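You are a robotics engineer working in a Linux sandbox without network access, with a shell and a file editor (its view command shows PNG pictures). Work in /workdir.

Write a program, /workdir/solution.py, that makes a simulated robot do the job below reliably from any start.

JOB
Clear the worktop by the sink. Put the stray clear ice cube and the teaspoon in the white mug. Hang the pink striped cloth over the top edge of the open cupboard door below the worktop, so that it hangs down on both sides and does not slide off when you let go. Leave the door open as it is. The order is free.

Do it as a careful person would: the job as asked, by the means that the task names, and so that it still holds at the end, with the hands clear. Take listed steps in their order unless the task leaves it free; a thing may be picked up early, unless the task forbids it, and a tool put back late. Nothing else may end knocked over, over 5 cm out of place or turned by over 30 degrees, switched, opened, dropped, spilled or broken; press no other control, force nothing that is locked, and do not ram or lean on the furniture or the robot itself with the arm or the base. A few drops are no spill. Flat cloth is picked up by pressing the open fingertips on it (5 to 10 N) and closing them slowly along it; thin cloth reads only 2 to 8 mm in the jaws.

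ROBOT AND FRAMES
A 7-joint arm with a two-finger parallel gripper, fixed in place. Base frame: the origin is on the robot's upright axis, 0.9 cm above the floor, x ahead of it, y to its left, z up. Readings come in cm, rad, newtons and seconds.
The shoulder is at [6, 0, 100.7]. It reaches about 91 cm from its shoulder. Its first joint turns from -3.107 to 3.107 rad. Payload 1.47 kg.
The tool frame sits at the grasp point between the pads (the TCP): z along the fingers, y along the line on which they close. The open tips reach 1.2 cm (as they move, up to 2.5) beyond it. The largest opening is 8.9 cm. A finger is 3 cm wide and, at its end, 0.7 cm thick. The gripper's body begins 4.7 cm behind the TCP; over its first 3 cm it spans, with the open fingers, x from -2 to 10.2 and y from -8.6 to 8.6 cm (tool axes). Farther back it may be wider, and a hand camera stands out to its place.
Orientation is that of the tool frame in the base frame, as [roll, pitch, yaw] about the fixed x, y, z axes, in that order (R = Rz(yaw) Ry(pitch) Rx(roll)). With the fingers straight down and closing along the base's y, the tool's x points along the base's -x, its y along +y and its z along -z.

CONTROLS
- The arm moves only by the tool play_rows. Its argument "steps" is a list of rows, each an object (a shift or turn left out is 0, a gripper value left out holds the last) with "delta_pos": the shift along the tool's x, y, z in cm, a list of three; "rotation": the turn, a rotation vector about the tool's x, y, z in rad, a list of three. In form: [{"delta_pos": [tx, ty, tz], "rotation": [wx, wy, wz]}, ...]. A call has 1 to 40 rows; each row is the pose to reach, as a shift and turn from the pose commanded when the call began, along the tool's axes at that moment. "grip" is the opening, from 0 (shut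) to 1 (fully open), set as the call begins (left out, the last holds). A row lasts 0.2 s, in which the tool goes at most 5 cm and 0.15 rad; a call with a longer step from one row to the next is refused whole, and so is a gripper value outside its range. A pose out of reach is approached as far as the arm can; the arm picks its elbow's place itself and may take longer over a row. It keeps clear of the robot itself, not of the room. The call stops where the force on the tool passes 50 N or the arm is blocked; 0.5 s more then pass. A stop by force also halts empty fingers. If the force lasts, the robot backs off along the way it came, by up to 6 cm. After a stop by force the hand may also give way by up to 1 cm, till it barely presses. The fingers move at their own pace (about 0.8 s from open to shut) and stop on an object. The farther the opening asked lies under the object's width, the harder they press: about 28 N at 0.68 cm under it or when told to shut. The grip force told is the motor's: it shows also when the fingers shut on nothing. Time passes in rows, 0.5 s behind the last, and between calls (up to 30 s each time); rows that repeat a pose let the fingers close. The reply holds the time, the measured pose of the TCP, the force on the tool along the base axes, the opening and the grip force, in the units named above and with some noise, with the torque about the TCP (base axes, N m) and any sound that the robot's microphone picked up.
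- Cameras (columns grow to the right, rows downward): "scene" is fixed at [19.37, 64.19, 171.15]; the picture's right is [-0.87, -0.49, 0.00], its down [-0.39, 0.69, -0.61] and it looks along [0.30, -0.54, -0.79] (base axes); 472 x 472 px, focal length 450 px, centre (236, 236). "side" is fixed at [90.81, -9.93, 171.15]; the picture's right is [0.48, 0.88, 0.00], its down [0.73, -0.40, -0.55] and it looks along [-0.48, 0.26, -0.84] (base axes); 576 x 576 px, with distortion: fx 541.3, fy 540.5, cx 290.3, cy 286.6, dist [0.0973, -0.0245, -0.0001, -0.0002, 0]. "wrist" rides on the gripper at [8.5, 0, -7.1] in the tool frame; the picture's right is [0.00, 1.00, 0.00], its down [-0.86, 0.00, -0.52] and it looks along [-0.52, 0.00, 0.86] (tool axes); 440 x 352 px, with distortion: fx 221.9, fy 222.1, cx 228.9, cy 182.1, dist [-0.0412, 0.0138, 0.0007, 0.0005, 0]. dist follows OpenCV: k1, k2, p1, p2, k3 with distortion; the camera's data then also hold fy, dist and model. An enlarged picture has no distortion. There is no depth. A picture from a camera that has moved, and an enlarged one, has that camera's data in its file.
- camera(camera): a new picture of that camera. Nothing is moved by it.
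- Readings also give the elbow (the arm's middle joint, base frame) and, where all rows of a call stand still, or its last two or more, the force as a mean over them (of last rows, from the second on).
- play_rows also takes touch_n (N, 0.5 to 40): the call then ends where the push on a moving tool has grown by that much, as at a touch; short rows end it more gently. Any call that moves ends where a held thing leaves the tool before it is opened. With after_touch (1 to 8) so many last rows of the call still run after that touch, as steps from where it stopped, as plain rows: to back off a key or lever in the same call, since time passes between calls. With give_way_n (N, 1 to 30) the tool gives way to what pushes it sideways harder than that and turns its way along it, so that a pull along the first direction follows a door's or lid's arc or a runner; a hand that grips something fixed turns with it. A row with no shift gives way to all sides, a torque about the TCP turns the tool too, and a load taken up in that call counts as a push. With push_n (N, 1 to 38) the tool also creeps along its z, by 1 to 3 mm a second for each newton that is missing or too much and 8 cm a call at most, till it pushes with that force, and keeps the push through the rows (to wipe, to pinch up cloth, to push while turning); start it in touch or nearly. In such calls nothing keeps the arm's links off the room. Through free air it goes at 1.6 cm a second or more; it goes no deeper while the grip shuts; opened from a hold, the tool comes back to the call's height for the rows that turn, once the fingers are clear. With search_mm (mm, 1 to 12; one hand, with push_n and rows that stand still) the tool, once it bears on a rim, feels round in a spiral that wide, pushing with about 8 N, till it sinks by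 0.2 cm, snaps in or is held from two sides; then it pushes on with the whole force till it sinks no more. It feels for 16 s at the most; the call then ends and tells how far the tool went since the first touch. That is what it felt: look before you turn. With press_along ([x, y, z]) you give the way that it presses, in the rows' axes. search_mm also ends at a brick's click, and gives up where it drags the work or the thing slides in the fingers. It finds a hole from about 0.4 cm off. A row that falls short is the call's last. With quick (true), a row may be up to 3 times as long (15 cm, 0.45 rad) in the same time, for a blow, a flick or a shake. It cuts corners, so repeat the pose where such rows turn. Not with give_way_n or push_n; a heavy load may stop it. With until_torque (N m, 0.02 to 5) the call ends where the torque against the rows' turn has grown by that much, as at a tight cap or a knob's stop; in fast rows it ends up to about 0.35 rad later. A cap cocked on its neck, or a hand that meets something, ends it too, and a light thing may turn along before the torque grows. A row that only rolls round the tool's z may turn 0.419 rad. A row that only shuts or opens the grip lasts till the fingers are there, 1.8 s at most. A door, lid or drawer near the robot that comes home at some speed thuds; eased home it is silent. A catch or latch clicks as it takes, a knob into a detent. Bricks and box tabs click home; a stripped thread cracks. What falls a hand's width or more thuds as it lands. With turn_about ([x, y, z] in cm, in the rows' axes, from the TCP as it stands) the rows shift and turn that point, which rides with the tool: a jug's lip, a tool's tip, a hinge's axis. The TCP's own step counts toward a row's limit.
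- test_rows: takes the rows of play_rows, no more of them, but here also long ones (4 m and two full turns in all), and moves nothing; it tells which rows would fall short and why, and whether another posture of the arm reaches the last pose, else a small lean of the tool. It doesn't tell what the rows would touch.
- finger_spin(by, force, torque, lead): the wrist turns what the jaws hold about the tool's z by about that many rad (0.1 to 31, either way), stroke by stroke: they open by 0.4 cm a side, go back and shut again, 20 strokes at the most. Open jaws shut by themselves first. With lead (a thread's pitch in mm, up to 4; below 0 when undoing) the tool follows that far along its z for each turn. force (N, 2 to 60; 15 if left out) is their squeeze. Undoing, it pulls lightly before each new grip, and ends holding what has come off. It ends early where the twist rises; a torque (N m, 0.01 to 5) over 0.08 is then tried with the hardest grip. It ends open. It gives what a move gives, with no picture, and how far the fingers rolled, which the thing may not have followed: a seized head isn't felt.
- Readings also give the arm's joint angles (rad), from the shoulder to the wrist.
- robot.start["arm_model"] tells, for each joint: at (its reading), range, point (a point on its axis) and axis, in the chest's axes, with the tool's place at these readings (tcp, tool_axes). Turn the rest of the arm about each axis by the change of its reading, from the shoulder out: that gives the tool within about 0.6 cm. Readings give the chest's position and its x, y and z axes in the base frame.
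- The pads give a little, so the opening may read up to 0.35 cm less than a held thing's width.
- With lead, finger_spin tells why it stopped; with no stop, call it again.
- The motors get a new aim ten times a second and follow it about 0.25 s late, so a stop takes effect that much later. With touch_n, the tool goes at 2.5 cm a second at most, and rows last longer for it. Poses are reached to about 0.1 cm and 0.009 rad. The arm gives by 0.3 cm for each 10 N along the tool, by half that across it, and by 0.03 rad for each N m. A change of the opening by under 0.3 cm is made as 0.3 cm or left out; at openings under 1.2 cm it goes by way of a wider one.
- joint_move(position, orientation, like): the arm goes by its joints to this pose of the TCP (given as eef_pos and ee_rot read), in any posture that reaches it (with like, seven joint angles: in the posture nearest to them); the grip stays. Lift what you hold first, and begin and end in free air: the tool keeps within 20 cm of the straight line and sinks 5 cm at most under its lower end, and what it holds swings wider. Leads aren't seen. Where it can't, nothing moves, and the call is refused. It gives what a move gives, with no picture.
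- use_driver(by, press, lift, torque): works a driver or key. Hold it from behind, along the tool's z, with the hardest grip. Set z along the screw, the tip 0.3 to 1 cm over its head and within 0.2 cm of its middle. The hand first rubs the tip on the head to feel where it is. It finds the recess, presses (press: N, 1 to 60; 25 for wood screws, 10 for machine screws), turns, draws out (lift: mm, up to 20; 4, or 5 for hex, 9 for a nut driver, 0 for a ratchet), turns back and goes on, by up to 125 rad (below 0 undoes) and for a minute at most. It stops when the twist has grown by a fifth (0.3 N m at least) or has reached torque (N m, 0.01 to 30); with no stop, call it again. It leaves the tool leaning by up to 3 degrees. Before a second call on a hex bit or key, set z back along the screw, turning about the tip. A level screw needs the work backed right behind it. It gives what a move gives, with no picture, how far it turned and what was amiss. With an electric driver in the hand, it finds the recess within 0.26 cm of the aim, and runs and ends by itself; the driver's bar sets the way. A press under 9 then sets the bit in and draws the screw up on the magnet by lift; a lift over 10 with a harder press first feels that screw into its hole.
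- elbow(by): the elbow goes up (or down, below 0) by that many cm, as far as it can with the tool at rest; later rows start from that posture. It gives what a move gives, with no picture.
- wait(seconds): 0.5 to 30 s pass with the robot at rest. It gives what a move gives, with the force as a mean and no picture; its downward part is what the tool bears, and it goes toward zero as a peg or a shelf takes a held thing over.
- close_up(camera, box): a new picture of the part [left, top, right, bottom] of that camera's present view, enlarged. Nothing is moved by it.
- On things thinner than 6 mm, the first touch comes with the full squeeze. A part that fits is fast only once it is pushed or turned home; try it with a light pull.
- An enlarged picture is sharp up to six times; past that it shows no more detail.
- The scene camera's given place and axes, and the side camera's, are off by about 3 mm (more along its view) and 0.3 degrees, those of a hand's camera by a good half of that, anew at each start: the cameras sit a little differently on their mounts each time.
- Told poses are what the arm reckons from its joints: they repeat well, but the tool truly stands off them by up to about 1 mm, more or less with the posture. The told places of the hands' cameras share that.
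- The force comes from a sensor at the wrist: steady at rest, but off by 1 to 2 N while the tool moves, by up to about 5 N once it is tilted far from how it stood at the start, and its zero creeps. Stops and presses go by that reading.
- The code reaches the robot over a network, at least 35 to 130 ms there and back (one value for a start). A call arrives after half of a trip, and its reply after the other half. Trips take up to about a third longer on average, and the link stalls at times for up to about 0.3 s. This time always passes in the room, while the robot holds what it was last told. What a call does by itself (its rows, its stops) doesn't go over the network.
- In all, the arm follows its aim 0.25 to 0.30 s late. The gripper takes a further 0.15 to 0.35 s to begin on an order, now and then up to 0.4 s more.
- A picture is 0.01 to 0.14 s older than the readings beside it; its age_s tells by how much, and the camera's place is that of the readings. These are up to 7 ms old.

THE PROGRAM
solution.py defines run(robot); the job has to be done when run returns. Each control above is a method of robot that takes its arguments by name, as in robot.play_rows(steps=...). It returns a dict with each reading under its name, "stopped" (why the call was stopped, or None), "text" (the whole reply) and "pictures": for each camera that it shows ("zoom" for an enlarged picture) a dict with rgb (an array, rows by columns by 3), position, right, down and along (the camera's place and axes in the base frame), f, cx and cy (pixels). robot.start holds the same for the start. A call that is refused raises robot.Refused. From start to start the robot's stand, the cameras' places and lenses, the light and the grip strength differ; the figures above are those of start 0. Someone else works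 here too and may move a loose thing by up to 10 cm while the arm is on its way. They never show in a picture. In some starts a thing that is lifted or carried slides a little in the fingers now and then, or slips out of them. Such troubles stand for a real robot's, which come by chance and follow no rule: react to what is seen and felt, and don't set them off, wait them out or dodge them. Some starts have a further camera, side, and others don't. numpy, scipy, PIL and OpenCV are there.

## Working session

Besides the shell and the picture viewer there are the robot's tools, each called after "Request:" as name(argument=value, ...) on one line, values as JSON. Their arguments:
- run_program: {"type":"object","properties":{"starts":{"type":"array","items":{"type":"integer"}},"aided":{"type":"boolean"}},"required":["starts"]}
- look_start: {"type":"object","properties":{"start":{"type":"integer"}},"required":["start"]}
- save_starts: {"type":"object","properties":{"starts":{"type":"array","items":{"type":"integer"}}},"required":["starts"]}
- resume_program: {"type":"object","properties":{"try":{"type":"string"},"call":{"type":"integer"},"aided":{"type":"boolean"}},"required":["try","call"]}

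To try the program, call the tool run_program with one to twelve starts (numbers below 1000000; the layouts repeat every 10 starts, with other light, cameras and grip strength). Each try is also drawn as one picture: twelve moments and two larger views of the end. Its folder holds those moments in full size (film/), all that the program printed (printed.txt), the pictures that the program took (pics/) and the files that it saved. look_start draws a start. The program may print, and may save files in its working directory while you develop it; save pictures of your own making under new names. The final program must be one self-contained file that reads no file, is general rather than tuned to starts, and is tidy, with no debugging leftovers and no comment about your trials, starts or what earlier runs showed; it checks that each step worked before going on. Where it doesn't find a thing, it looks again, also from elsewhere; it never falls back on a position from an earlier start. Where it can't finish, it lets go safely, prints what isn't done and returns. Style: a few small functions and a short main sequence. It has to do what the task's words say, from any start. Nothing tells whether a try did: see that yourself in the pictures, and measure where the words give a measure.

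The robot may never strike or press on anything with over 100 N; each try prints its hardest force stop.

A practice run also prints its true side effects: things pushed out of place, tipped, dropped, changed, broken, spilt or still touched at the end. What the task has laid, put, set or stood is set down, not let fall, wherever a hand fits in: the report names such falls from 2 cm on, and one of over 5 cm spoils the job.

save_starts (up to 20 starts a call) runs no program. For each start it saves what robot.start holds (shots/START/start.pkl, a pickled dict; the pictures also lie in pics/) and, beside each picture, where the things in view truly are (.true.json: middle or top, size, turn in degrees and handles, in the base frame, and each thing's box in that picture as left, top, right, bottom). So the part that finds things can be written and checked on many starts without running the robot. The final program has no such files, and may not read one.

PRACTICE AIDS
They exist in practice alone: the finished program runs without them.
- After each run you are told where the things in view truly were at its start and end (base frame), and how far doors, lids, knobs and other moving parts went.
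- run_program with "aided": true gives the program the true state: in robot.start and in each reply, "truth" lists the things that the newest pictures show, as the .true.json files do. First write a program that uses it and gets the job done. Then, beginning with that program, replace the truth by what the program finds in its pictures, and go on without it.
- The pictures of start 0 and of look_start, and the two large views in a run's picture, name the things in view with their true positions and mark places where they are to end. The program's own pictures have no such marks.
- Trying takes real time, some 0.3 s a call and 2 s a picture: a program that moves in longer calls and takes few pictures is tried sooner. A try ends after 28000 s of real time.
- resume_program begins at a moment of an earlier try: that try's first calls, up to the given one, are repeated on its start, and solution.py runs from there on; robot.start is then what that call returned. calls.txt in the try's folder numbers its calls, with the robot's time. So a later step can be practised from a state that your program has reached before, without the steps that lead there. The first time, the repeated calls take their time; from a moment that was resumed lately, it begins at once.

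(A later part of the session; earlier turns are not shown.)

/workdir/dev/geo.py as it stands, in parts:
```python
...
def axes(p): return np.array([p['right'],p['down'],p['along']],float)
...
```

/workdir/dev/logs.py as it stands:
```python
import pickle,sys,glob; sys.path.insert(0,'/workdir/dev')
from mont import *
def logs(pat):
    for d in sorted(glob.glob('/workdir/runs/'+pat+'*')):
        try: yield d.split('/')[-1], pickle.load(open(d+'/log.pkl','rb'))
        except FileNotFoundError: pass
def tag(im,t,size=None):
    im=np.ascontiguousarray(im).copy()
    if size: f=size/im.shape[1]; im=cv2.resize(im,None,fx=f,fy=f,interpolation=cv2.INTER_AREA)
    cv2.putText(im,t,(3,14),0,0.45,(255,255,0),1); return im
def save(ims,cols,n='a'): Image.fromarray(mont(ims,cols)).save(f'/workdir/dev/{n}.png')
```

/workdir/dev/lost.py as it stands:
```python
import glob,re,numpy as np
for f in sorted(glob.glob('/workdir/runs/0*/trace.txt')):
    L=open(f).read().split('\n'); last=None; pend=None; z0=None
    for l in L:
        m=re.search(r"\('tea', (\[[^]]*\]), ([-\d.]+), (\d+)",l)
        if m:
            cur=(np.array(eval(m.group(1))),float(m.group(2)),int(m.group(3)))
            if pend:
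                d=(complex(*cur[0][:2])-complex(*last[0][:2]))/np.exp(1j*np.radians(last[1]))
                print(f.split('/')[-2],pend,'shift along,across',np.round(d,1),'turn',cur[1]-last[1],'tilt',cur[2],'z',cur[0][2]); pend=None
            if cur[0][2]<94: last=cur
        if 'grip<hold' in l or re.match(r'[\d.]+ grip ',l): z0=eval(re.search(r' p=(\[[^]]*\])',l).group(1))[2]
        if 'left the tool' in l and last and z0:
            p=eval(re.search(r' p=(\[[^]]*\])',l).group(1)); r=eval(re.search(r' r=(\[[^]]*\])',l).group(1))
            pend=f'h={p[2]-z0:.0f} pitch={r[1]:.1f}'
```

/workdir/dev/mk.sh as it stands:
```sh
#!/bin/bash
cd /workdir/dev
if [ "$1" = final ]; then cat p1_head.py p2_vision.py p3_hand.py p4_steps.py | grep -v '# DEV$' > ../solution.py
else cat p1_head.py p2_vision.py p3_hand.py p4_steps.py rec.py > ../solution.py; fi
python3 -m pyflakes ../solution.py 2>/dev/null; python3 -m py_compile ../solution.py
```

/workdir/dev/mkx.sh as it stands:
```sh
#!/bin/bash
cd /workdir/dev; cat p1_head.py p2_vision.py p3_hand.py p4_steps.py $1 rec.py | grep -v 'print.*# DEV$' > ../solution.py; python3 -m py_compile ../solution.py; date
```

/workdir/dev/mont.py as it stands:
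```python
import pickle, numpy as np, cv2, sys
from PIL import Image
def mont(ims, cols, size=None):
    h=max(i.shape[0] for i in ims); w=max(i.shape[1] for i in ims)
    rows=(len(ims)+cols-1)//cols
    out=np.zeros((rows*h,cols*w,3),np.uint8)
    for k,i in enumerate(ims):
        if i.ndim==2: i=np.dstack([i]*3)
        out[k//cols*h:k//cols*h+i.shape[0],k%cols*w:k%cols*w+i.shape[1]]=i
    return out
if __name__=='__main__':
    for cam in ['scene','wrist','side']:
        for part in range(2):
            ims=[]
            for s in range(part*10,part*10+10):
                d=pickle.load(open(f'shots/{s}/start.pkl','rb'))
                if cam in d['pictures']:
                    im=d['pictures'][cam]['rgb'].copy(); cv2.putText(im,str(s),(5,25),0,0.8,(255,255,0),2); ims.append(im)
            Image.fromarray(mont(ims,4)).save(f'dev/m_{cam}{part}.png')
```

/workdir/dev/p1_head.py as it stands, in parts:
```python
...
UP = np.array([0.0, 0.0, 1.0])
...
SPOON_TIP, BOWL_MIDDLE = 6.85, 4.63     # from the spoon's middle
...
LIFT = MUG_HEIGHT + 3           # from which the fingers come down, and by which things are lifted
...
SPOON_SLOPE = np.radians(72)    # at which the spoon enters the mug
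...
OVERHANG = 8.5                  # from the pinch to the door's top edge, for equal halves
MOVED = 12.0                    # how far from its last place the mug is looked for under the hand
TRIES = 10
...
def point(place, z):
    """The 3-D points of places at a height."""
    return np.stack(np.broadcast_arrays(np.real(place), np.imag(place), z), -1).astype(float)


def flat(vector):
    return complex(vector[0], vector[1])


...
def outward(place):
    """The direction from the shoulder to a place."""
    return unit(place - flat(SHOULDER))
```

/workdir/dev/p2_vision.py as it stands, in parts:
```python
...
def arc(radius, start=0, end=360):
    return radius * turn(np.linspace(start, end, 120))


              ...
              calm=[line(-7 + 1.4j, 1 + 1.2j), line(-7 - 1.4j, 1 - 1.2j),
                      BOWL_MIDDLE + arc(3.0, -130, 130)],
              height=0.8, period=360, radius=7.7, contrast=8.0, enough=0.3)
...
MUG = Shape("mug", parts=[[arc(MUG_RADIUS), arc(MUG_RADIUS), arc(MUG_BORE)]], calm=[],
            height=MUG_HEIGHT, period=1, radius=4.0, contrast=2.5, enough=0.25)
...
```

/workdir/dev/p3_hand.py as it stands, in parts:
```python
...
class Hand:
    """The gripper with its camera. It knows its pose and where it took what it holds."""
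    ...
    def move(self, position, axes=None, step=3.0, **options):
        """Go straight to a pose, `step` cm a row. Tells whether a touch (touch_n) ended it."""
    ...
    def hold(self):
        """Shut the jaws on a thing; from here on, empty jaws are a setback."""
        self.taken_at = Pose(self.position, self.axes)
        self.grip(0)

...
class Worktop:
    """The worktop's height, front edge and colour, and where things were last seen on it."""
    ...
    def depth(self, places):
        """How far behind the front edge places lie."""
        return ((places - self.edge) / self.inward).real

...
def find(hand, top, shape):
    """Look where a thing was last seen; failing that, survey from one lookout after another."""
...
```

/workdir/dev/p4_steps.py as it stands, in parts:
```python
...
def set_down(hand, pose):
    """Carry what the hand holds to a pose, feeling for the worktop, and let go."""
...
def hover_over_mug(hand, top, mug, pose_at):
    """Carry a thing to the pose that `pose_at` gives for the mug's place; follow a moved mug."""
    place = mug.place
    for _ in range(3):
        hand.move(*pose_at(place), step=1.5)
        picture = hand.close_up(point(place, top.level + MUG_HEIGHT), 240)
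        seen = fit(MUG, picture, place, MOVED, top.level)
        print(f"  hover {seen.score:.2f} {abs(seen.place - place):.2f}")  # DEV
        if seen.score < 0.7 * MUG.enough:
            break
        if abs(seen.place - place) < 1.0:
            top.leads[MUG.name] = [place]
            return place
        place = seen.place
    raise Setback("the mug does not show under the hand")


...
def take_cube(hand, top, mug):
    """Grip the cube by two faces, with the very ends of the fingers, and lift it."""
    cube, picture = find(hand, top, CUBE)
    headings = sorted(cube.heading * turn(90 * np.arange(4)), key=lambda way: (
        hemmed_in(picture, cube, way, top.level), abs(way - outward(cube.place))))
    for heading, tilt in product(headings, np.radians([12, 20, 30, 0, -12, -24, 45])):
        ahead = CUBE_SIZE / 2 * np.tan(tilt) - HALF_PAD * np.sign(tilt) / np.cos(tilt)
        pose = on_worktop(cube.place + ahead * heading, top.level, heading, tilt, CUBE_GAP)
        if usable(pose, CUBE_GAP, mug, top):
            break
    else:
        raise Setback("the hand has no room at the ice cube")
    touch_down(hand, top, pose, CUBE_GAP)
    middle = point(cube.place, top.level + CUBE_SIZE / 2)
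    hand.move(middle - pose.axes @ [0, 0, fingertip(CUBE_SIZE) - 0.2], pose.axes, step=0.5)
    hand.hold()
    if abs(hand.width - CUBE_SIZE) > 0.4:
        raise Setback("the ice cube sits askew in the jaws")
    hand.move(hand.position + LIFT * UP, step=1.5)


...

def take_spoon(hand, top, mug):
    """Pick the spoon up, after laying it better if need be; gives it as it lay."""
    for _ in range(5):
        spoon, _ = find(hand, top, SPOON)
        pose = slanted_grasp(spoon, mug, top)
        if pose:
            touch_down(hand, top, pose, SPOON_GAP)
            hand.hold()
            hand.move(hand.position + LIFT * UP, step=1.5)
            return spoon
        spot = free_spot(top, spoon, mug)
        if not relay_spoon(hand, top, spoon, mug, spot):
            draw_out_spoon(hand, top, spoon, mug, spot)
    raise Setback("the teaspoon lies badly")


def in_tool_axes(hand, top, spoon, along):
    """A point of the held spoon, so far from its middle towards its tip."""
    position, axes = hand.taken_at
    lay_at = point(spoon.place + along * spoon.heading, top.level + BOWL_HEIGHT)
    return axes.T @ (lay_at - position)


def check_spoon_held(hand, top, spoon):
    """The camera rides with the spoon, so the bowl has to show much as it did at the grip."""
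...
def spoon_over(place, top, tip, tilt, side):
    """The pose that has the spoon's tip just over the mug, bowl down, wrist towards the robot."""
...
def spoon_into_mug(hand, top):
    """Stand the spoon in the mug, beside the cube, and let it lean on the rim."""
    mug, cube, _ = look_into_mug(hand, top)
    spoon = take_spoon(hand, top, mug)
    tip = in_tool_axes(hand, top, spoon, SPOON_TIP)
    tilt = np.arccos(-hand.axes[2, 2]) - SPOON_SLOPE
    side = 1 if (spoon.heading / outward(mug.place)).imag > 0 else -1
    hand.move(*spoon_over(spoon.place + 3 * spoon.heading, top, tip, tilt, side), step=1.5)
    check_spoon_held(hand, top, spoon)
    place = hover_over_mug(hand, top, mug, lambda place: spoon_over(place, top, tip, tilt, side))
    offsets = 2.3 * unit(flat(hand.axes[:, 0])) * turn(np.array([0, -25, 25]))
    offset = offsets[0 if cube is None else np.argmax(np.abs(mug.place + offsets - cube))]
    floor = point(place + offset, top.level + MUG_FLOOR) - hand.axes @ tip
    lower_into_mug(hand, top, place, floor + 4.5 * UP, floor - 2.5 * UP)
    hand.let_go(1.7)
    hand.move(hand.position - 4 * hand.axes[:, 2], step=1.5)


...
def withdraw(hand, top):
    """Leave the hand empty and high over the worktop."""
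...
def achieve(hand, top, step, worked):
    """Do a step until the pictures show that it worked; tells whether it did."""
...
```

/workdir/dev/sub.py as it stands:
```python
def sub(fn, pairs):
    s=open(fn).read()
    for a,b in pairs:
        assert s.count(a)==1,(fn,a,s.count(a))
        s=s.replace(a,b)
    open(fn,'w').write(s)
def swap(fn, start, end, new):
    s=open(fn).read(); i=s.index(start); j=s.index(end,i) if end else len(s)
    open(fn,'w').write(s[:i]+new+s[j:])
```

```bash
cd /workdir/dev; python3 - <<'E'
from sub import *
sub('p4_steps.py',[('''def take_spoon(hand, top, mug):''','''def lift_spoon(hand, top, spoon, mug):
    """Lift the spoon, and away from the worktop's front edge unless the mug is in the way."""
    inward = top.inward * np.clip(20 - top.depth(spoon.place), 0, 8)
    free = abs(spoon.place + inward - mug.place) > 14
    hand.move(hand.position + point(inward if free else 0, LIFT), step=1.5)


def take_spoon(hand, top, mug):'''),
("""            hand.hold()
            hand.move(hand.position + LIFT * UP, step=1.5)
            return spoon""","""            hand.hold()
            lift_spoon(hand, top, spoon, mug)
            return spoon"""),
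("spoon_over(spoon.place + 3 * spoon.heading, top,","spoon_over(flat(hand.position), top,")])
E
cat > x_lift.py <<'E'

# ---- experiment: repeated lifts and turns of the spoon ----
def run(robot):
    hand = Hand(robot); top = Worktop(hand)
    achieve(hand, top, cube_into_mug, cube_is_in)
    mug, _ = find(hand, top, MUG)
    out = []
    for k in range(8):
        try:
            spoon = take_spoon(hand, top, mug)
            tip = in_tool_axes(hand, top, spoon, SPOON_TIP)
            tilt = np.arccos(-hand.axes[2, 2]) - SPOON_SLOPE
            side = 1 if (spoon.heading / outward(mug.place)).imag > 0 else -1
            hand.move(*spoon_over(flat(hand.position), top, tip, tilt, side), step=1.5)
            check_spoon_held(hand, top, spoon)
            set_down(hand, hand.taken_at)
            out.append(f"ok d{top.depth(spoon.place):.0f}")
        except hand.troubles as reason:
            out.append(str(reason)); withdraw(hand, top)
    withdraw(hand, top)
    print(" | ".join(out))
E
./mkx.sh x_lift.py
```

```text
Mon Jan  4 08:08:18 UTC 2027
```

Request:
run_program(starts=[61,70,71,73,56,108], aided=true)

```text
start 61: the program ran to its end; ended at 365 s after 146 calls; force stops 0; side effects: none; picture: runs/019_start61/film.png
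truly, at the start (base frame, cm): ice cube middle [67.4, 17.3, 92.8], turned -1.0 degrees; mug middle [57.6, 35.2, 96.3], turned 89.0 degrees; teaspoon middle [55.4, 17.4, 92.3], turned -1.0 degrees; bar cloth middle [70.1, -6.8, 91.6], its own corners [[54.7, 9.2, 91.8], [54.2, -21.1, 91.7], [84.5, -22.2, 91.7], [85.1, 8.1, 91.6]], 100% lying open
truly, at the end (base frame, cm): ice cube middle [57.8, 33.7, 93.5], turned 33.0 degrees; mug middle [57.5, 35.1, 96.3], turned 89.0 degrees; teaspoon middle [50.4, 18.8, 92.4], turned 17.0 degrees; bar cloth middle [70.1, -6.8, 91.6], its own corners [[54.7, 9.2, 91.8], [54.2, -21.1, 91.7], [84.5, -22.2, 91.7], [85.1, 8.1, 91.6]], 100% lying open
ok d13 | ok d13 | the jaws are empty | ok d11 | ok d10 | ok d10 | ok d9 | ok d8

start 70: the program ran to its end; ended at 384 s after 149 calls; force stops 0; side effects: none; picture: runs/019_start70/film.png
truly, at the start (base frame, cm): ice cube middle [71.4, 14.1, 91.4], turned -4.0 degrees; mug middle [62.7, 32.6, 94.9], turned 86.0 degrees; teaspoon middle [59.4, 15.0, 90.8], turned -4.0 degrees; bar cloth middle [72.5, -10.1, 90.2], its own corners [[58.2, 6.9, 90.4], [55.7, -23.3, 90.3], [85.9, -26.4, 90.3], [88.4, 3.8, 90.2]], 100% lying open
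truly, at the end (base frame, cm): ice cube middle [63.1, 31.2, 92.1], turned 28.0 degrees; mug middle [62.6, 32.5, 94.9], turned 86.0 degrees; teaspoon middle [55.6, 15.4, 90.8], turned -3.0 degrees; bar cloth middle [72.5, -10.1, 90.2], its own corners [[58.2, 6.9, 90.4], [55.7, -23.3, 90.3], [85.9, -26.4, 90.3], [88.4, 3.8, 90.2]], 100% lying open
ok d12 | ok d12 | ok d12 | ok d12 | ok d11 | ok d11 | ok d9 | ok d9

start 71: the program ran to its end; ended at 324 s after 134 calls; force stops 0; side effects: none; picture: runs/019_start71/film.png
truly, at the start (base frame, cm): ice cube middle [67.4, 17.3, 92.8], turned -1.0 degrees; mug middle [57.6, 35.2, 96.3], turned 89.0 degrees; teaspoon middle [55.4, 17.4, 92.3], turned -1.0 degrees; bar cloth middle [70.1, -6.8, 91.6], its own corners [[54.7, 9.2, 91.8], [54.2, -21.1, 91.7], [84.5, -22.2, 91.7], [85.1, 8.1, 91.6]], 100% lying open
truly, at the end (base frame, cm): ice cube middle [58.2, 33.6, 93.5], turned 33.0 degrees; mug middle [57.6, 35.1, 96.3], turned 90.0 degrees; teaspoon middle [56.2, 15.7, 92.3], turned 2.0 degrees; bar cloth middle [70.1, -6.8, 91.6], its own corners [[54.7, 9.2, 91.8], [54.2, -21.1, 91.7], [84.5, -22.2, 91.7], [85.1, 8.1, 91.6]], 100% lying open
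ok d12 | the jaws are empty | the jaws are empty | ok d14 | ok d13 | ok d13 | ok d12 | the jaws are empty

start 73: the program ran to its end; ended at 373 s after 144 calls; force stops 0; side effects: none; picture: runs/019_start73/film.png
truly, at the start (base frame, cm): ice cube middle [68.5, 20.6, 92.3], turned 3.0 degrees; mug middle [57.7, 37.9, 95.7], turned 93.0 degrees; teaspoon middle [56.5, 20.1, 91.7], turned 3.0 degrees; bar cloth middle [72.5, -3.3, 91.1], its own corners [[56.2, 11.8, 91.2], [57.4, -18.5, 91.1], [87.8, -17.9, 91.2], [86.6, 12.4, 91.1]], 100% lying open
truly, at the end (base frame, cm): ice cube middle [57.9, 36.3, 93.0], turned 36.0 degrees; mug middle [57.5, 37.8, 95.7], turned 93.0 degrees; teaspoon middle [53.9, 19.7, 91.7], turned 6.0 degrees; bar cloth middle [72.5, -3.3, 91.1], its own corners [[56.2, 11.8, 91.2], [57.4, -18.5, 91.1], [87.8, -17.9, 91.2], [86.6, 12.4, 91.1]], 100% lying open
ok d12 | the jaws are empty | ok d13 | ok d12 | ok d12 | ok d11 | ok d11 | ok d10

start 56: the program ran to its end; ended at 367 s after 144 calls; force stops 0; side effects: none; picture: runs/019_start56/film.png
truly, at the start (base frame, cm): ice cube middle [72.1, 12.1, 92.4], turned -5.0 degrees; mug middle [63.7, 30.7, 95.9], turned 85.0 degrees; teaspoon middle [60.1, 13.1, 91.9], turned -5.0 degrees; bar cloth middle [72.8, -12.2, 91.2], its own corners [[58.7, 5.0, 91.4], [55.8, -25.1, 91.3], [85.9, -28.7, 91.3], [88.9, 1.4, 91.2]], 100% lying open
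truly, at the end (base frame, cm): ice cube middle [64.1, 28.6, 93.1], turned 27.0 degrees; mug middle [63.7, 30.5, 95.9], turned 85.0 degrees; teaspoon middle [59.0, 11.0, 91.9], turned -5.0 degrees; bar cloth middle [72.8, -12.2, 91.2], its own corners [[58.7, 5.0, 91.4], [55.8, -25.1, 91.3], [85.9, -28.7, 91.3], [88.9, 1.4, 91.2]], 100% lying open
truly, parts that move: top sink unit drawer slides from 0 (shut) to 475 (open) mm: 0 at the start, 0 to 0 on the way, 0 at the end
ok d13 | ok d12 | ok d12 | the jaws are empty | ok d12 | ok d12 | ok d12 | ok d12

start 108: the program ran to its end; ended at 403 s after 149 calls; force stops 0; side effects: none; picture: runs/019_start108/film.png
truly, at the start (base frame, cm): ice cube middle [65.3, 20.1, 92.3], turned 4.0 degrees; mug middle [54.1, 37.2, 95.7], turned 94.0 degrees; teaspoon middle [53.3, 19.3, 91.7], turned 4.0 degrees; bar cloth middle [69.8, -3.7, 91.0], its own corners [[53.2, 11.0, 91.2], [55.0, -19.2, 91.1], [85.4, -17.9, 91.1], [83.6, 12.3, 91.0]], 100% lying open
truly, at the end (base frame, cm): ice cube middle [54.7, 35.6, 93.0], turned 37.0 degrees; mug middle [54.0, 37.1, 95.7], turned 95.0 degrees; teaspoon middle [49.7, 19.2, 91.7], turned 9.0 degrees; bar cloth middle [69.8, -3.7, 91.0], its own corners [[53.2, 11.0, 91.2], [55.0, -19.2, 91.1], [85.4, -17.9, 91.1], [83.6, 12.3, 91.0]], 100% lying open
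ok d12 | ok d12 | ok d12 | ok d11 | ok d10 | ok d9 | ok d9 | ok d9
```

```bash
cd /workdir/dev; python3 lost.py | grep ^019
```

```text
019_start56 h=7 pitch=-0.8 shift along,across (0.9-0.4j) turn -3.0 tilt 13 z 91.9
019_start61 h=12 pitch=-0.8 shift along,across (-1.8+1.7j) turn 9.0 tilt 176 z 92.4
019_start71 h=5 pitch=-0.8 shift along,across (0.8-0.2j) turn 0.0 tilt 5 z 92.3
019_start71 h=9 pitch=-0.8 shift along,across (1-0.5j) turn 0.0 tilt 0 z 92.3
019_start73 h=5 pitch=-0.8 shift along,across (0.8-0j) turn 0.0 tilt 0 z 91.7
```

```bash
cd /workdir/dev; python3 -c "
from logs import *
ims=[]
for n,L in logs('016'):
    ims+=[tag(e['pic']['rgb'],f'{n[-3:]} {i}',330) for i,e in enumerate(L) if 'hanging' in e['who']]
save(ims,4)
"
```

```text
(no output)
```

View /workdir/dev/a.png

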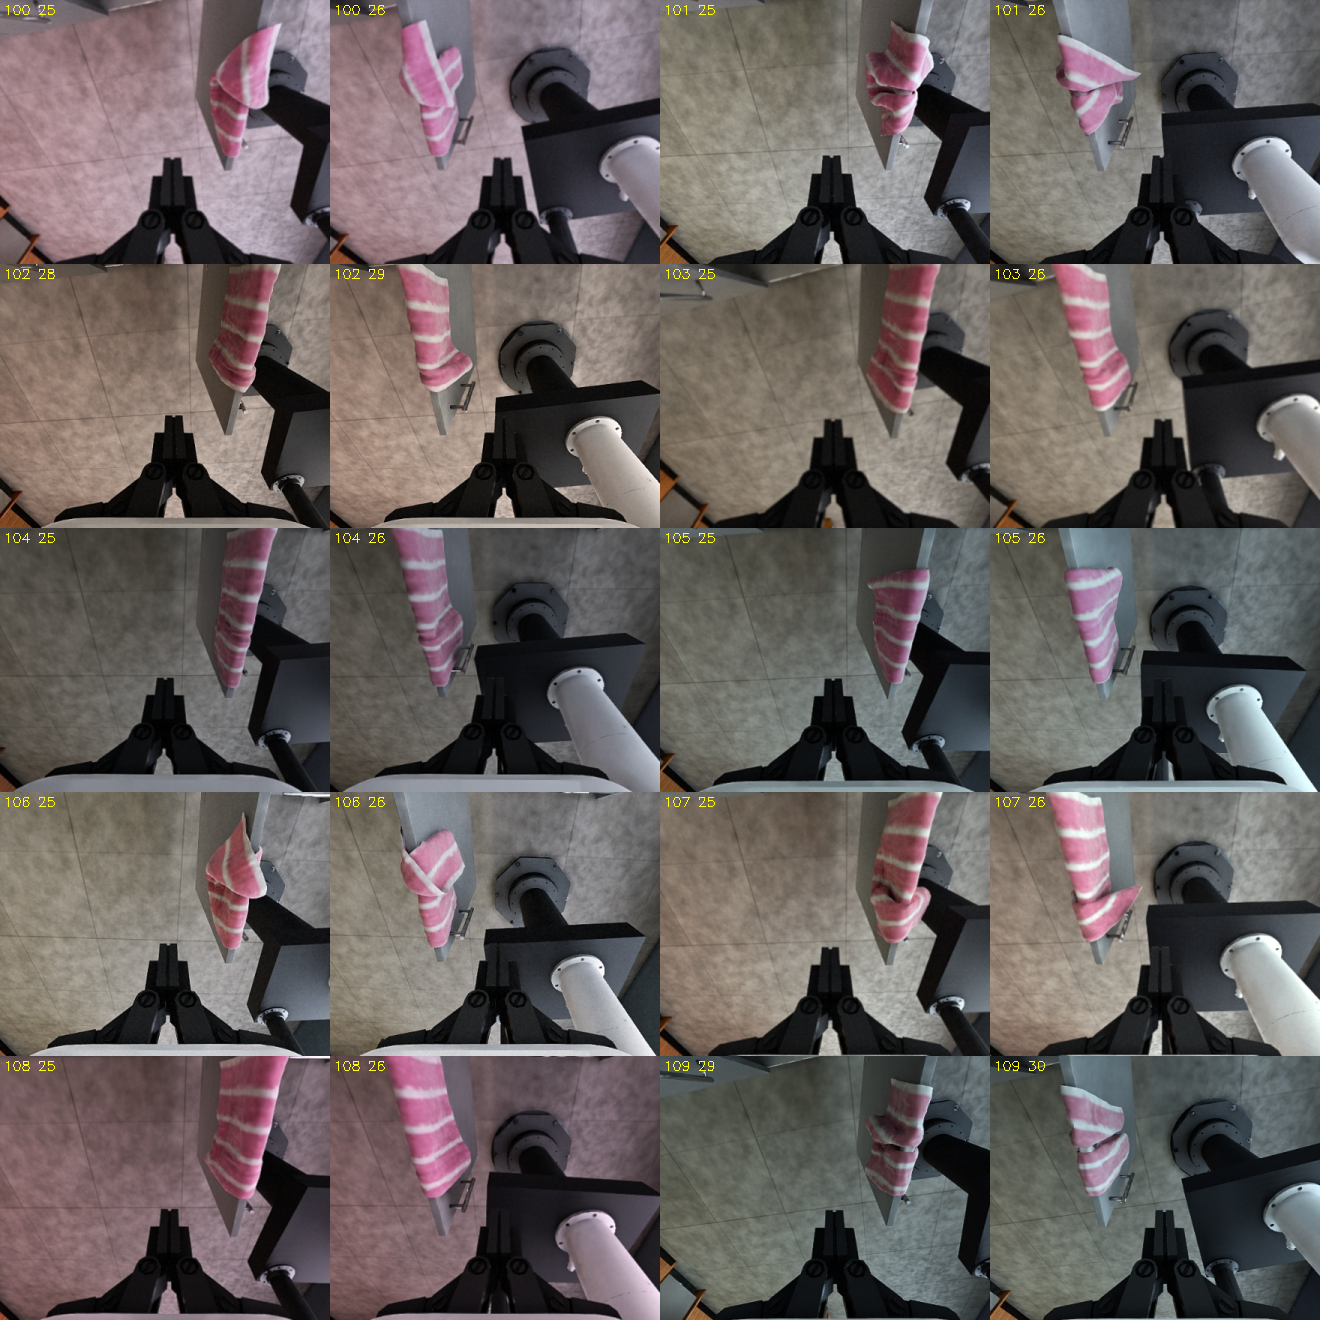

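```bash
cd /workdir/dev; python3 - <<'E'
from sub import *
sub('p2_vision.py',[("                      BOWL_MIDDLE + arc(3.0, -130, 130)],","                    BOWL_MIDDLE + arc(3.0, -130, 130)],")])
sub('p1_head.py',[("MOVED = 12.0                    # how far from its last place the mug is looked for under the hand","MUG_SEARCH = 12.0               # how far from its last place the mug is looked for under the hand")])
s=open('p4_steps.py').read().replace('place, MOVED,','place, MUG_SEARCH,'); open('p4_steps.py','w').write(s)
E
mkdir -p old3; cp p?_*.py old3/; ./mk.sh final; cd ..; awk 'length>100' solution.py; grep -nE "truth|DEV|open\(|pickle|print\(" solution.py; wc -l solution.py; md5sum solution.py
```

```text
868:                print(f"Setback: {reason}")
890:        print(f"Nothing is done, for the worktop could not be measured: {reason}")
898:    print("Not done: " + "; ".join(undone) if undone else "All three steps are done.")
898 solution.py
c62e81363e362f17acef9d0970dd69aa  solution.py
```

Request:
run_program(starts=[210,211,212,213,214,215,216,217,218,219], aided=false)

```text
start 210: the program ran to its end; ended at 186 s after 94 calls; force stops 0; side effects: none; picture: runs/020_start210/film.png
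truly, at the start (base frame, cm): ice cube middle [71.4, 14.1, 91.4], turned -4.0 degrees; mug middle [62.8, 32.6, 94.9], turned 86.0 degrees; teaspoon middle [59.4, 15.0, 90.8], turned -4.0 degrees; bar cloth middle [72.5, -10.1, 90.2], its own corners [[58.2, 6.8, 90.4], [55.7, -23.3, 90.3], [85.9, -26.4, 90.3], [88.4, 3.8, 90.2]], 100% lying open
truly, at the end (base frame, cm): ice cube middle [63.6, 30.9, 92.1], turned 31.0 degrees; mug middle [62.9, 32.4, 94.9], turned 86.0 degrees; teaspoon middle [62.7, 31.6, 96.6], turned -115.0 degrees; bar cloth middle [31.5, 36.8, 66.2], its own corners [[46.4, 34.7, 60.3], [17.8, 41.5, 64.8], [28.4, 35.6, 56.2], [41.9, 32.5, 56.5]], 15% lying open
truly, parts that move: right sink unit sink cupboard door turns from 0 (shut) to 94 (open) degrees: 80.5 at the start, 80.5 to 80.5 on the way, 80.5 at the end
All three steps are done.

start 211: the program ran to its end; ended at 174 s after 94 calls; force stops 0; side effects: none; picture: runs/020_start211/film.png
truly, at the start (base frame, cm): ice cube middle [67.4, 17.3, 92.8], turned -1.0 degrees; mug middle [57.6, 35.2, 96.3], turned 89.0 degrees; teaspoon middle [55.4, 17.4, 92.3], turned -1.0 degrees; bar cloth middle [70.1, -6.8, 91.6], its own corners [[54.7, 9.2, 91.8], [54.2, -21.1, 91.7], [84.5, -22.2, 91.7], [85.1, 8.1, 91.6]], 100% lying open
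truly, at the end (base frame, cm): ice cube middle [58.5, 33.6, 93.5], turned 34.0 degrees; mug middle [57.6, 35.0, 96.3], turned 90.0 degrees; teaspoon middle [57.5, 34.4, 98.1], turned -122.0 degrees; bar cloth middle [24.7, 35.5, 67.3], its own corners [[40.3, 35.8, 58.9], [11.9, 38.1, 57.9], [10.6, 33.7, 61.8], [38.2, 32.6, 60.9]], 19% lying open
truly, parts that move: right sink unit sink cupboard door turns from 0 (shut) to 94 (open) degrees: 86.6 at the start, 86.6 to 86.6 on the way, 86.6 at the end
All three steps are done.

start 212: the program ran to its end; ended at 178 s after 94 calls; force stops 0; side effects: none; picture: runs/020_start212/film.png
truly, at the start (base frame, cm): ice cube middle [71.5, 11.3, 92.2], turned -4.0 degrees; mug middle [62.6, 29.6, 95.6], turned 86.0 degrees; teaspoon middle [59.5, 12.0, 91.6], turned -4.0 degrees; bar cloth middle [72.9, -13.0, 91.0], its own corners [[58.4, 3.8, 91.1], [56.2, -26.4, 91.0], [86.5, -29.1, 91.0], [88.6, 1.1, 91.0]], 100% lying open
truly, at the end (base frame, cm): ice cube middle [63.3, 28.1, 92.9], turned 27.0 degrees; mug middle [62.5, 29.5, 95.6], turned 87.0 degrees; teaspoon middle [62.2, 29.1, 97.5], turned -122.0 degrees; bar cloth middle [29.0, 32.4, 67.0], its own corners [[41.9, 31.7, 60.2], [17.8, 36.0, 59.4], [19.8, 32.3, 59.1], [35.2, 28.9, 58.6]], 15% lying open
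truly, parts that move: right sink unit sink cupboard door turns from 0 (shut) to 94 (open) degrees: 85.1 at the start, 85.1 to 85.1 on the way, 85.1 at the end
All three steps are done.

start 213: the program ran to its end; ended at 182 s after 94 calls; force stops 0; side effects: none; picture: runs/020_start213/film.png
truly, at the start (base frame, cm): ice cube middle [68.5, 20.6, 92.3], turned 3.0 degrees; mug middle [57.7, 37.9, 95.7], turned 93.0 degrees; teaspoon middle [56.5, 20.1, 91.7], turned 3.0 degrees; bar cloth middle [72.5, -3.3, 91.1], its own corners [[56.2, 11.8, 91.2], [57.4, -18.5, 91.1], [87.8, -17.9, 91.2], [86.6, 12.4, 91.1]], 100% lying open
truly, at the end (base frame, cm): ice cube middle [58.3, 36.2, 93.0], turned 35.0 degrees; mug middle [57.6, 37.7, 95.7], turned 93.0 degrees; teaspoon middle [57.1, 37.2, 97.6], turned -113.0 degrees; bar cloth middle [23.8, 38.4, 67.5], its own corners [[36.5, 39.3, 66.6], [14.0, 41.0, 60.0], [18.5, 38.1, 59.1], [24.1, 34.6, 57.0]], 16% lying open
truly, parts that move: right sink unit sink cupboard door turns from 0 (shut) to 94 (open) degrees: 81.2 at the start, 81.2 to 81.2 on the way, 81.2 at the end
All three steps are done.

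start 214: the program ran to its end; ended at 190 s after 94 calls; force stops 0; side effects: none; picture: runs/020_start214/film.png
truly, at the start (base frame, cm): ice cube middle [67.1, 9.7, 92.7], turned -5.0 degrees; mug middle [58.6, 28.3, 96.1], turned 85.0 degrees; teaspoon middle [55.2, 10.7, 92.1], turned -5.0 degrees; bar cloth middle [68.0, -14.6, 91.4], its own corners [[53.8, 2.5, 91.6], [51.1, -27.6, 91.5], [81.3, -30.9, 91.5], [84.0, -0.8, 91.4]], 100% lying open
truly, at the end (base frame, cm): ice cube middle [59.5, 26.8, 93.4], turned 25.0 degrees; mug middle [58.6, 28.1, 96.1], turned 86.0 degrees; teaspoon middle [58.3, 27.6, 97.9], turned -124.0 degrees; bar cloth middle [26.8, 29.9, 67.7], its own corners [[41.1, 29.4, 59.6], [18.6, 31.7, 61.2], [23.4, 28.2, 60.3], [35.8, 26.9, 59.8]], 17% lying open
truly, parts that move: top sink unit drawer slides from 0 (shut) to 475 (open) mm: 0 at the start, 0 to 0 on the way, 0 at the end; second sink unit drawer slides from 0 (shut) to 475 (open) mm: 0 at the start, 0 to 0 on the way, 0 at the end; right sink unit sink cupboard door turns from 0 (shut) to 94 (open) degrees: 90 at the start, 90 to 90 on the way, 90 at the end
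All three steps are done.

start 215: the program ran to its end; ended at 177 s after 94 calls; force stops 0; side effects: none; picture: runs/020_start215/film.png
truly, at the start (base frame, cm): ice cube middle [68.9, 18.3, 91.8], turned 5.0 degrees; mug middle [57.4, 35.1, 95.3], turned 95.0 degrees; teaspoon middle [57.0, 17.2, 91.2], turned 5.0 degrees; bar cloth middle [73.9, -5.5, 90.6], its own corners [[57.1, 9.0, 90.8], [59.5, -21.2, 90.7], [89.8, -19.3, 90.7], [87.4, 10.8, 90.6]], 100% lying open
truly, at the end (base frame, cm): ice cube middle [58.2, 33.8, 92.5], turned 34.0 degrees; mug middle [57.2, 35.1, 95.3], turned 97.0 degrees; teaspoon middle [57.0, 34.7, 97.1], turned -118.0 degrees; bar cloth middle [24.2, 31.3, 66.5], its own corners [[39.3, 33.6, 58.1], [9.6, 32.1, 58.8], [9.7, 24.8, 60.8], [39.4, 29.8, 59.8]], 24% lying open
truly, parts that move: top sink unit drawer slides from 0 (shut) to 475 (open) mm: 0 at the start, 0 to 0 on the way, 0 at the end; second sink unit drawer slides from 0 (shut) to 475 (open) mm: 0 at the start, 0 to 0 on the way, 0 at the end; right sink unit sink cupboard door turns from 0 (shut) to 94 (open) degrees: 87.6 at the start, 87.6 to 87.6 on the way, 87.6 at the end
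All three steps are done.

start 216: the program ran to its end; ended at 210 s after 110 calls; force stops 0; side effects: none; picture: runs/020_start216/film.png
truly, at the start (base frame, cm): ice cube middle [72.1, 12.0, 92.4], turned -5.0 degrees; mug middle [63.8, 30.7, 95.9], turned 85.0 degrees; teaspoon middle [60.1, 13.1, 91.9], turned -5.0 degrees; bar cloth middle [72.8, -12.2, 91.2], its own corners [[58.7, 5.0, 91.4], [55.8, -25.1, 91.3], [85.9, -28.7, 91.3], [88.9, 1.4, 91.2]], 100% lying open
truly, at the end (base frame, cm): ice cube middle [64.5, 28.9, 93.1], turned 27.0 degrees; mug middle [63.7, 30.5, 95.9], turned 86.0 degrees; teaspoon middle [63.4, 30.1, 97.8], turned -123.0 degrees; bar cloth middle [30.7, 31.1, 67.1], its own corners [[46.1, 32.4, 61.5], [22.4, 32.9, 60.5], [25.1, 30.3, 58.4], [40.5, 29.3, 57.6]], 16% lying open
truly, parts that move: right sink unit sink cupboard door turns from 0 (shut) to 94 (open) degrees: 92.3 at the start, 92.3 to 92.3 on the way, 92.3 at the end
Setback: the jaws are empty
All three steps are done.

start 217: the program ran to its end; ended at 186 s after 94 calls; force stops 0; side effects: none; picture: runs/020_start217/film.png
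truly, at the start (base frame, cm): ice cube middle [65.9, 15.9, 91.4], turned 0.0 degrees; mug middle [55.9, 33.7, 94.9], turned 90.0 degrees; teaspoon middle [53.9, 15.9, 90.9], turned 0.0 degrees; bar cloth middle [68.9, -8.2, 90.2], its own corners [[53.3, 7.6, 90.4], [53.2, -22.6, 90.3], [83.6, -23.3, 90.3], [83.7, 6.9, 90.2]], 100% lying open
truly, at the end (base frame, cm): ice cube middle [56.7, 32.3, 92.1], turned 34.0 degrees; mug middle [55.8, 33.6, 94.9], turned 91.0 degrees; teaspoon middle [55.5, 33.0, 96.7], turned -116.0 degrees; bar cloth middle [22.9, 33.2, 66.0], its own corners [[38.9, 33.9, 59.4], [15.3, 34.6, 56.6], [17.7, 32.3, 60.3], [34.9, 30.6, 57.5]], 16% lying open
truly, parts that move: right sink unit sink cupboard door turns from 0 (shut) to 94 (open) degrees: 87.5 at the start, 87.5 to 87.5 on the way, 87.5 at the end
All three steps are done.

start 218: the program ran to its end; ended at 179 s after 94 calls; force stops 0; side effects: none; picture: runs/020_start218/film.png
truly, at the start (base frame, cm): ice cube middle [65.3, 20.1, 92.3], turned 4.0 degrees; mug middle [54.1, 37.2, 95.7], turned 94.0 degrees; teaspoon middle [53.3, 19.3, 91.7], turned 4.0 degrees; bar cloth middle [69.8, -3.7, 91.0], its own corners [[53.2, 11.0, 91.2], [55.0, -19.2, 91.1], [85.4, -17.9, 91.1], [83.6, 12.3, 91.0]], 100% lying open
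truly, at the end (base frame, cm): ice cube middle [55.0, 35.9, 93.0], turned 37.0 degrees; mug middle [54.1, 37.1, 95.7], turned 94.0 degrees; teaspoon middle [53.8, 36.6, 97.5], turned -113.0 degrees; bar cloth middle [21.0, 34.6, 67.2], its own corners [[37.6, 36.1, 61.9], [9.7, 35.3, 58.9], [14.4, 32.7, 60.2], [27.1, 32.9, 58.5]], 17% lying open
truly, parts that move: top sink unit drawer slides from 0 (shut) to 475 (open) mm: 0 at the start, 0 to 0 on the way, 0 at the end; second sink unit drawer slides from 0 (shut) to 475 (open) mm: 0 at the start, 0 to 0 on the way, 0 at the end; right sink unit sink cupboard door turns from 0 (shut) to 94 (open) degrees: 87.7 at the start, 87.7 to 87.7 on the way, 87.7 at the end
All three steps are done.

start 219: the program ran to its end; ended at 186 s after 94 calls; force stops 0; side effects: none; picture: runs/020_start219/film.png
truly, at the start (base frame, cm): ice cube middle [70.0, 11.4, 91.6], turned -7.0 degrees; mug middle [62.2, 30.2, 95.1], turned 83.0 degrees; teaspoon middle [58.1, 12.8, 91.0], turned -7.0 degrees; bar cloth middle [69.9, -12.9, 90.4], its own corners [[56.4, 4.7, 90.6], [52.5, -25.3, 90.4], [82.6, -29.8, 90.5], [86.5, 0.2, 90.4]], 100% lying open
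truly, at the end (base frame, cm): ice cube middle [62.8, 28.6, 92.3], turned 26.0 degrees; mug middle [62.2, 30.0, 95.1], turned 84.0 degrees; teaspoon middle [61.8, 29.4, 96.8], turned -118.0 degrees; bar cloth middle [29.8, 37.0, 66.2], its own corners [[45.1, 33.4, 57.8], [18.4, 42.0, 57.1], [20.9, 38.6, 60.6], [42.7, 31.3, 59.5]], 19% lying open
truly, parts that move: right sink unit sink cupboard door turns from 0 (shut) to 94 (open) degrees: 79.9 at the start, 79.9 to 79.9 on the way, 79.9 at the end
All three steps are done.
```

```bash
cd /workdir; ls runs/020_start216 runs/020_start216/film | tr '\n' ' '; ls runs/020_start216/pics | tail -4; grep -n -i -B3 -A1 "left the tool\|stopp" runs/020_start216/calls.txt | head -30; sed -n 38,48p runs/020_start216/calls.txt | cut -c1-160; cd dev; python3 -c "
from logs import *
ims=[]
for d in sorted(glob.glob('/workdir/runs/020_*')):
    f=np.array(Image.open(d+'/film.png').convert('RGB'))
    P=sorted(glob.glob(d+'/pics/*wrist.png'))[-2:]
    row=[f[600:1000,710:1210]]+[np.array(Image.open(p).convert('RGB')) for p in P]
    ims+=[tag(cv2.resize(i,(250,200),interpolation=cv2.INTER_AREA),d[-3:]) for i in row]
save(ims,6)
"
```

```text
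runs/020_start216: calls.txt film film.png pics printed.txt solution.py  runs/020_start216/film: 00_0s.png 01_17s.png 02_34s.png 03_46s.png 04_67s.png 05_79s.png 06_100s.png 07_116s.png 08_137s.png 09_156s.png 10_192s.png 11_210s.png 132_wrist.json
132_wrist.png
134_wrist.json
134_wrist.png
38 58.1 s close_up
39 61.5 s play_rows
40 66.7 s play_rows
41 69.5 s play_rows
42 70.9 s play_rows
43 72.9 s play_rows
44 74.1 s play_rows
45 76.8 s joint_move
46 79.4 s play_rows
47 79.5 s close_up
48 81.5 s joint_move
```

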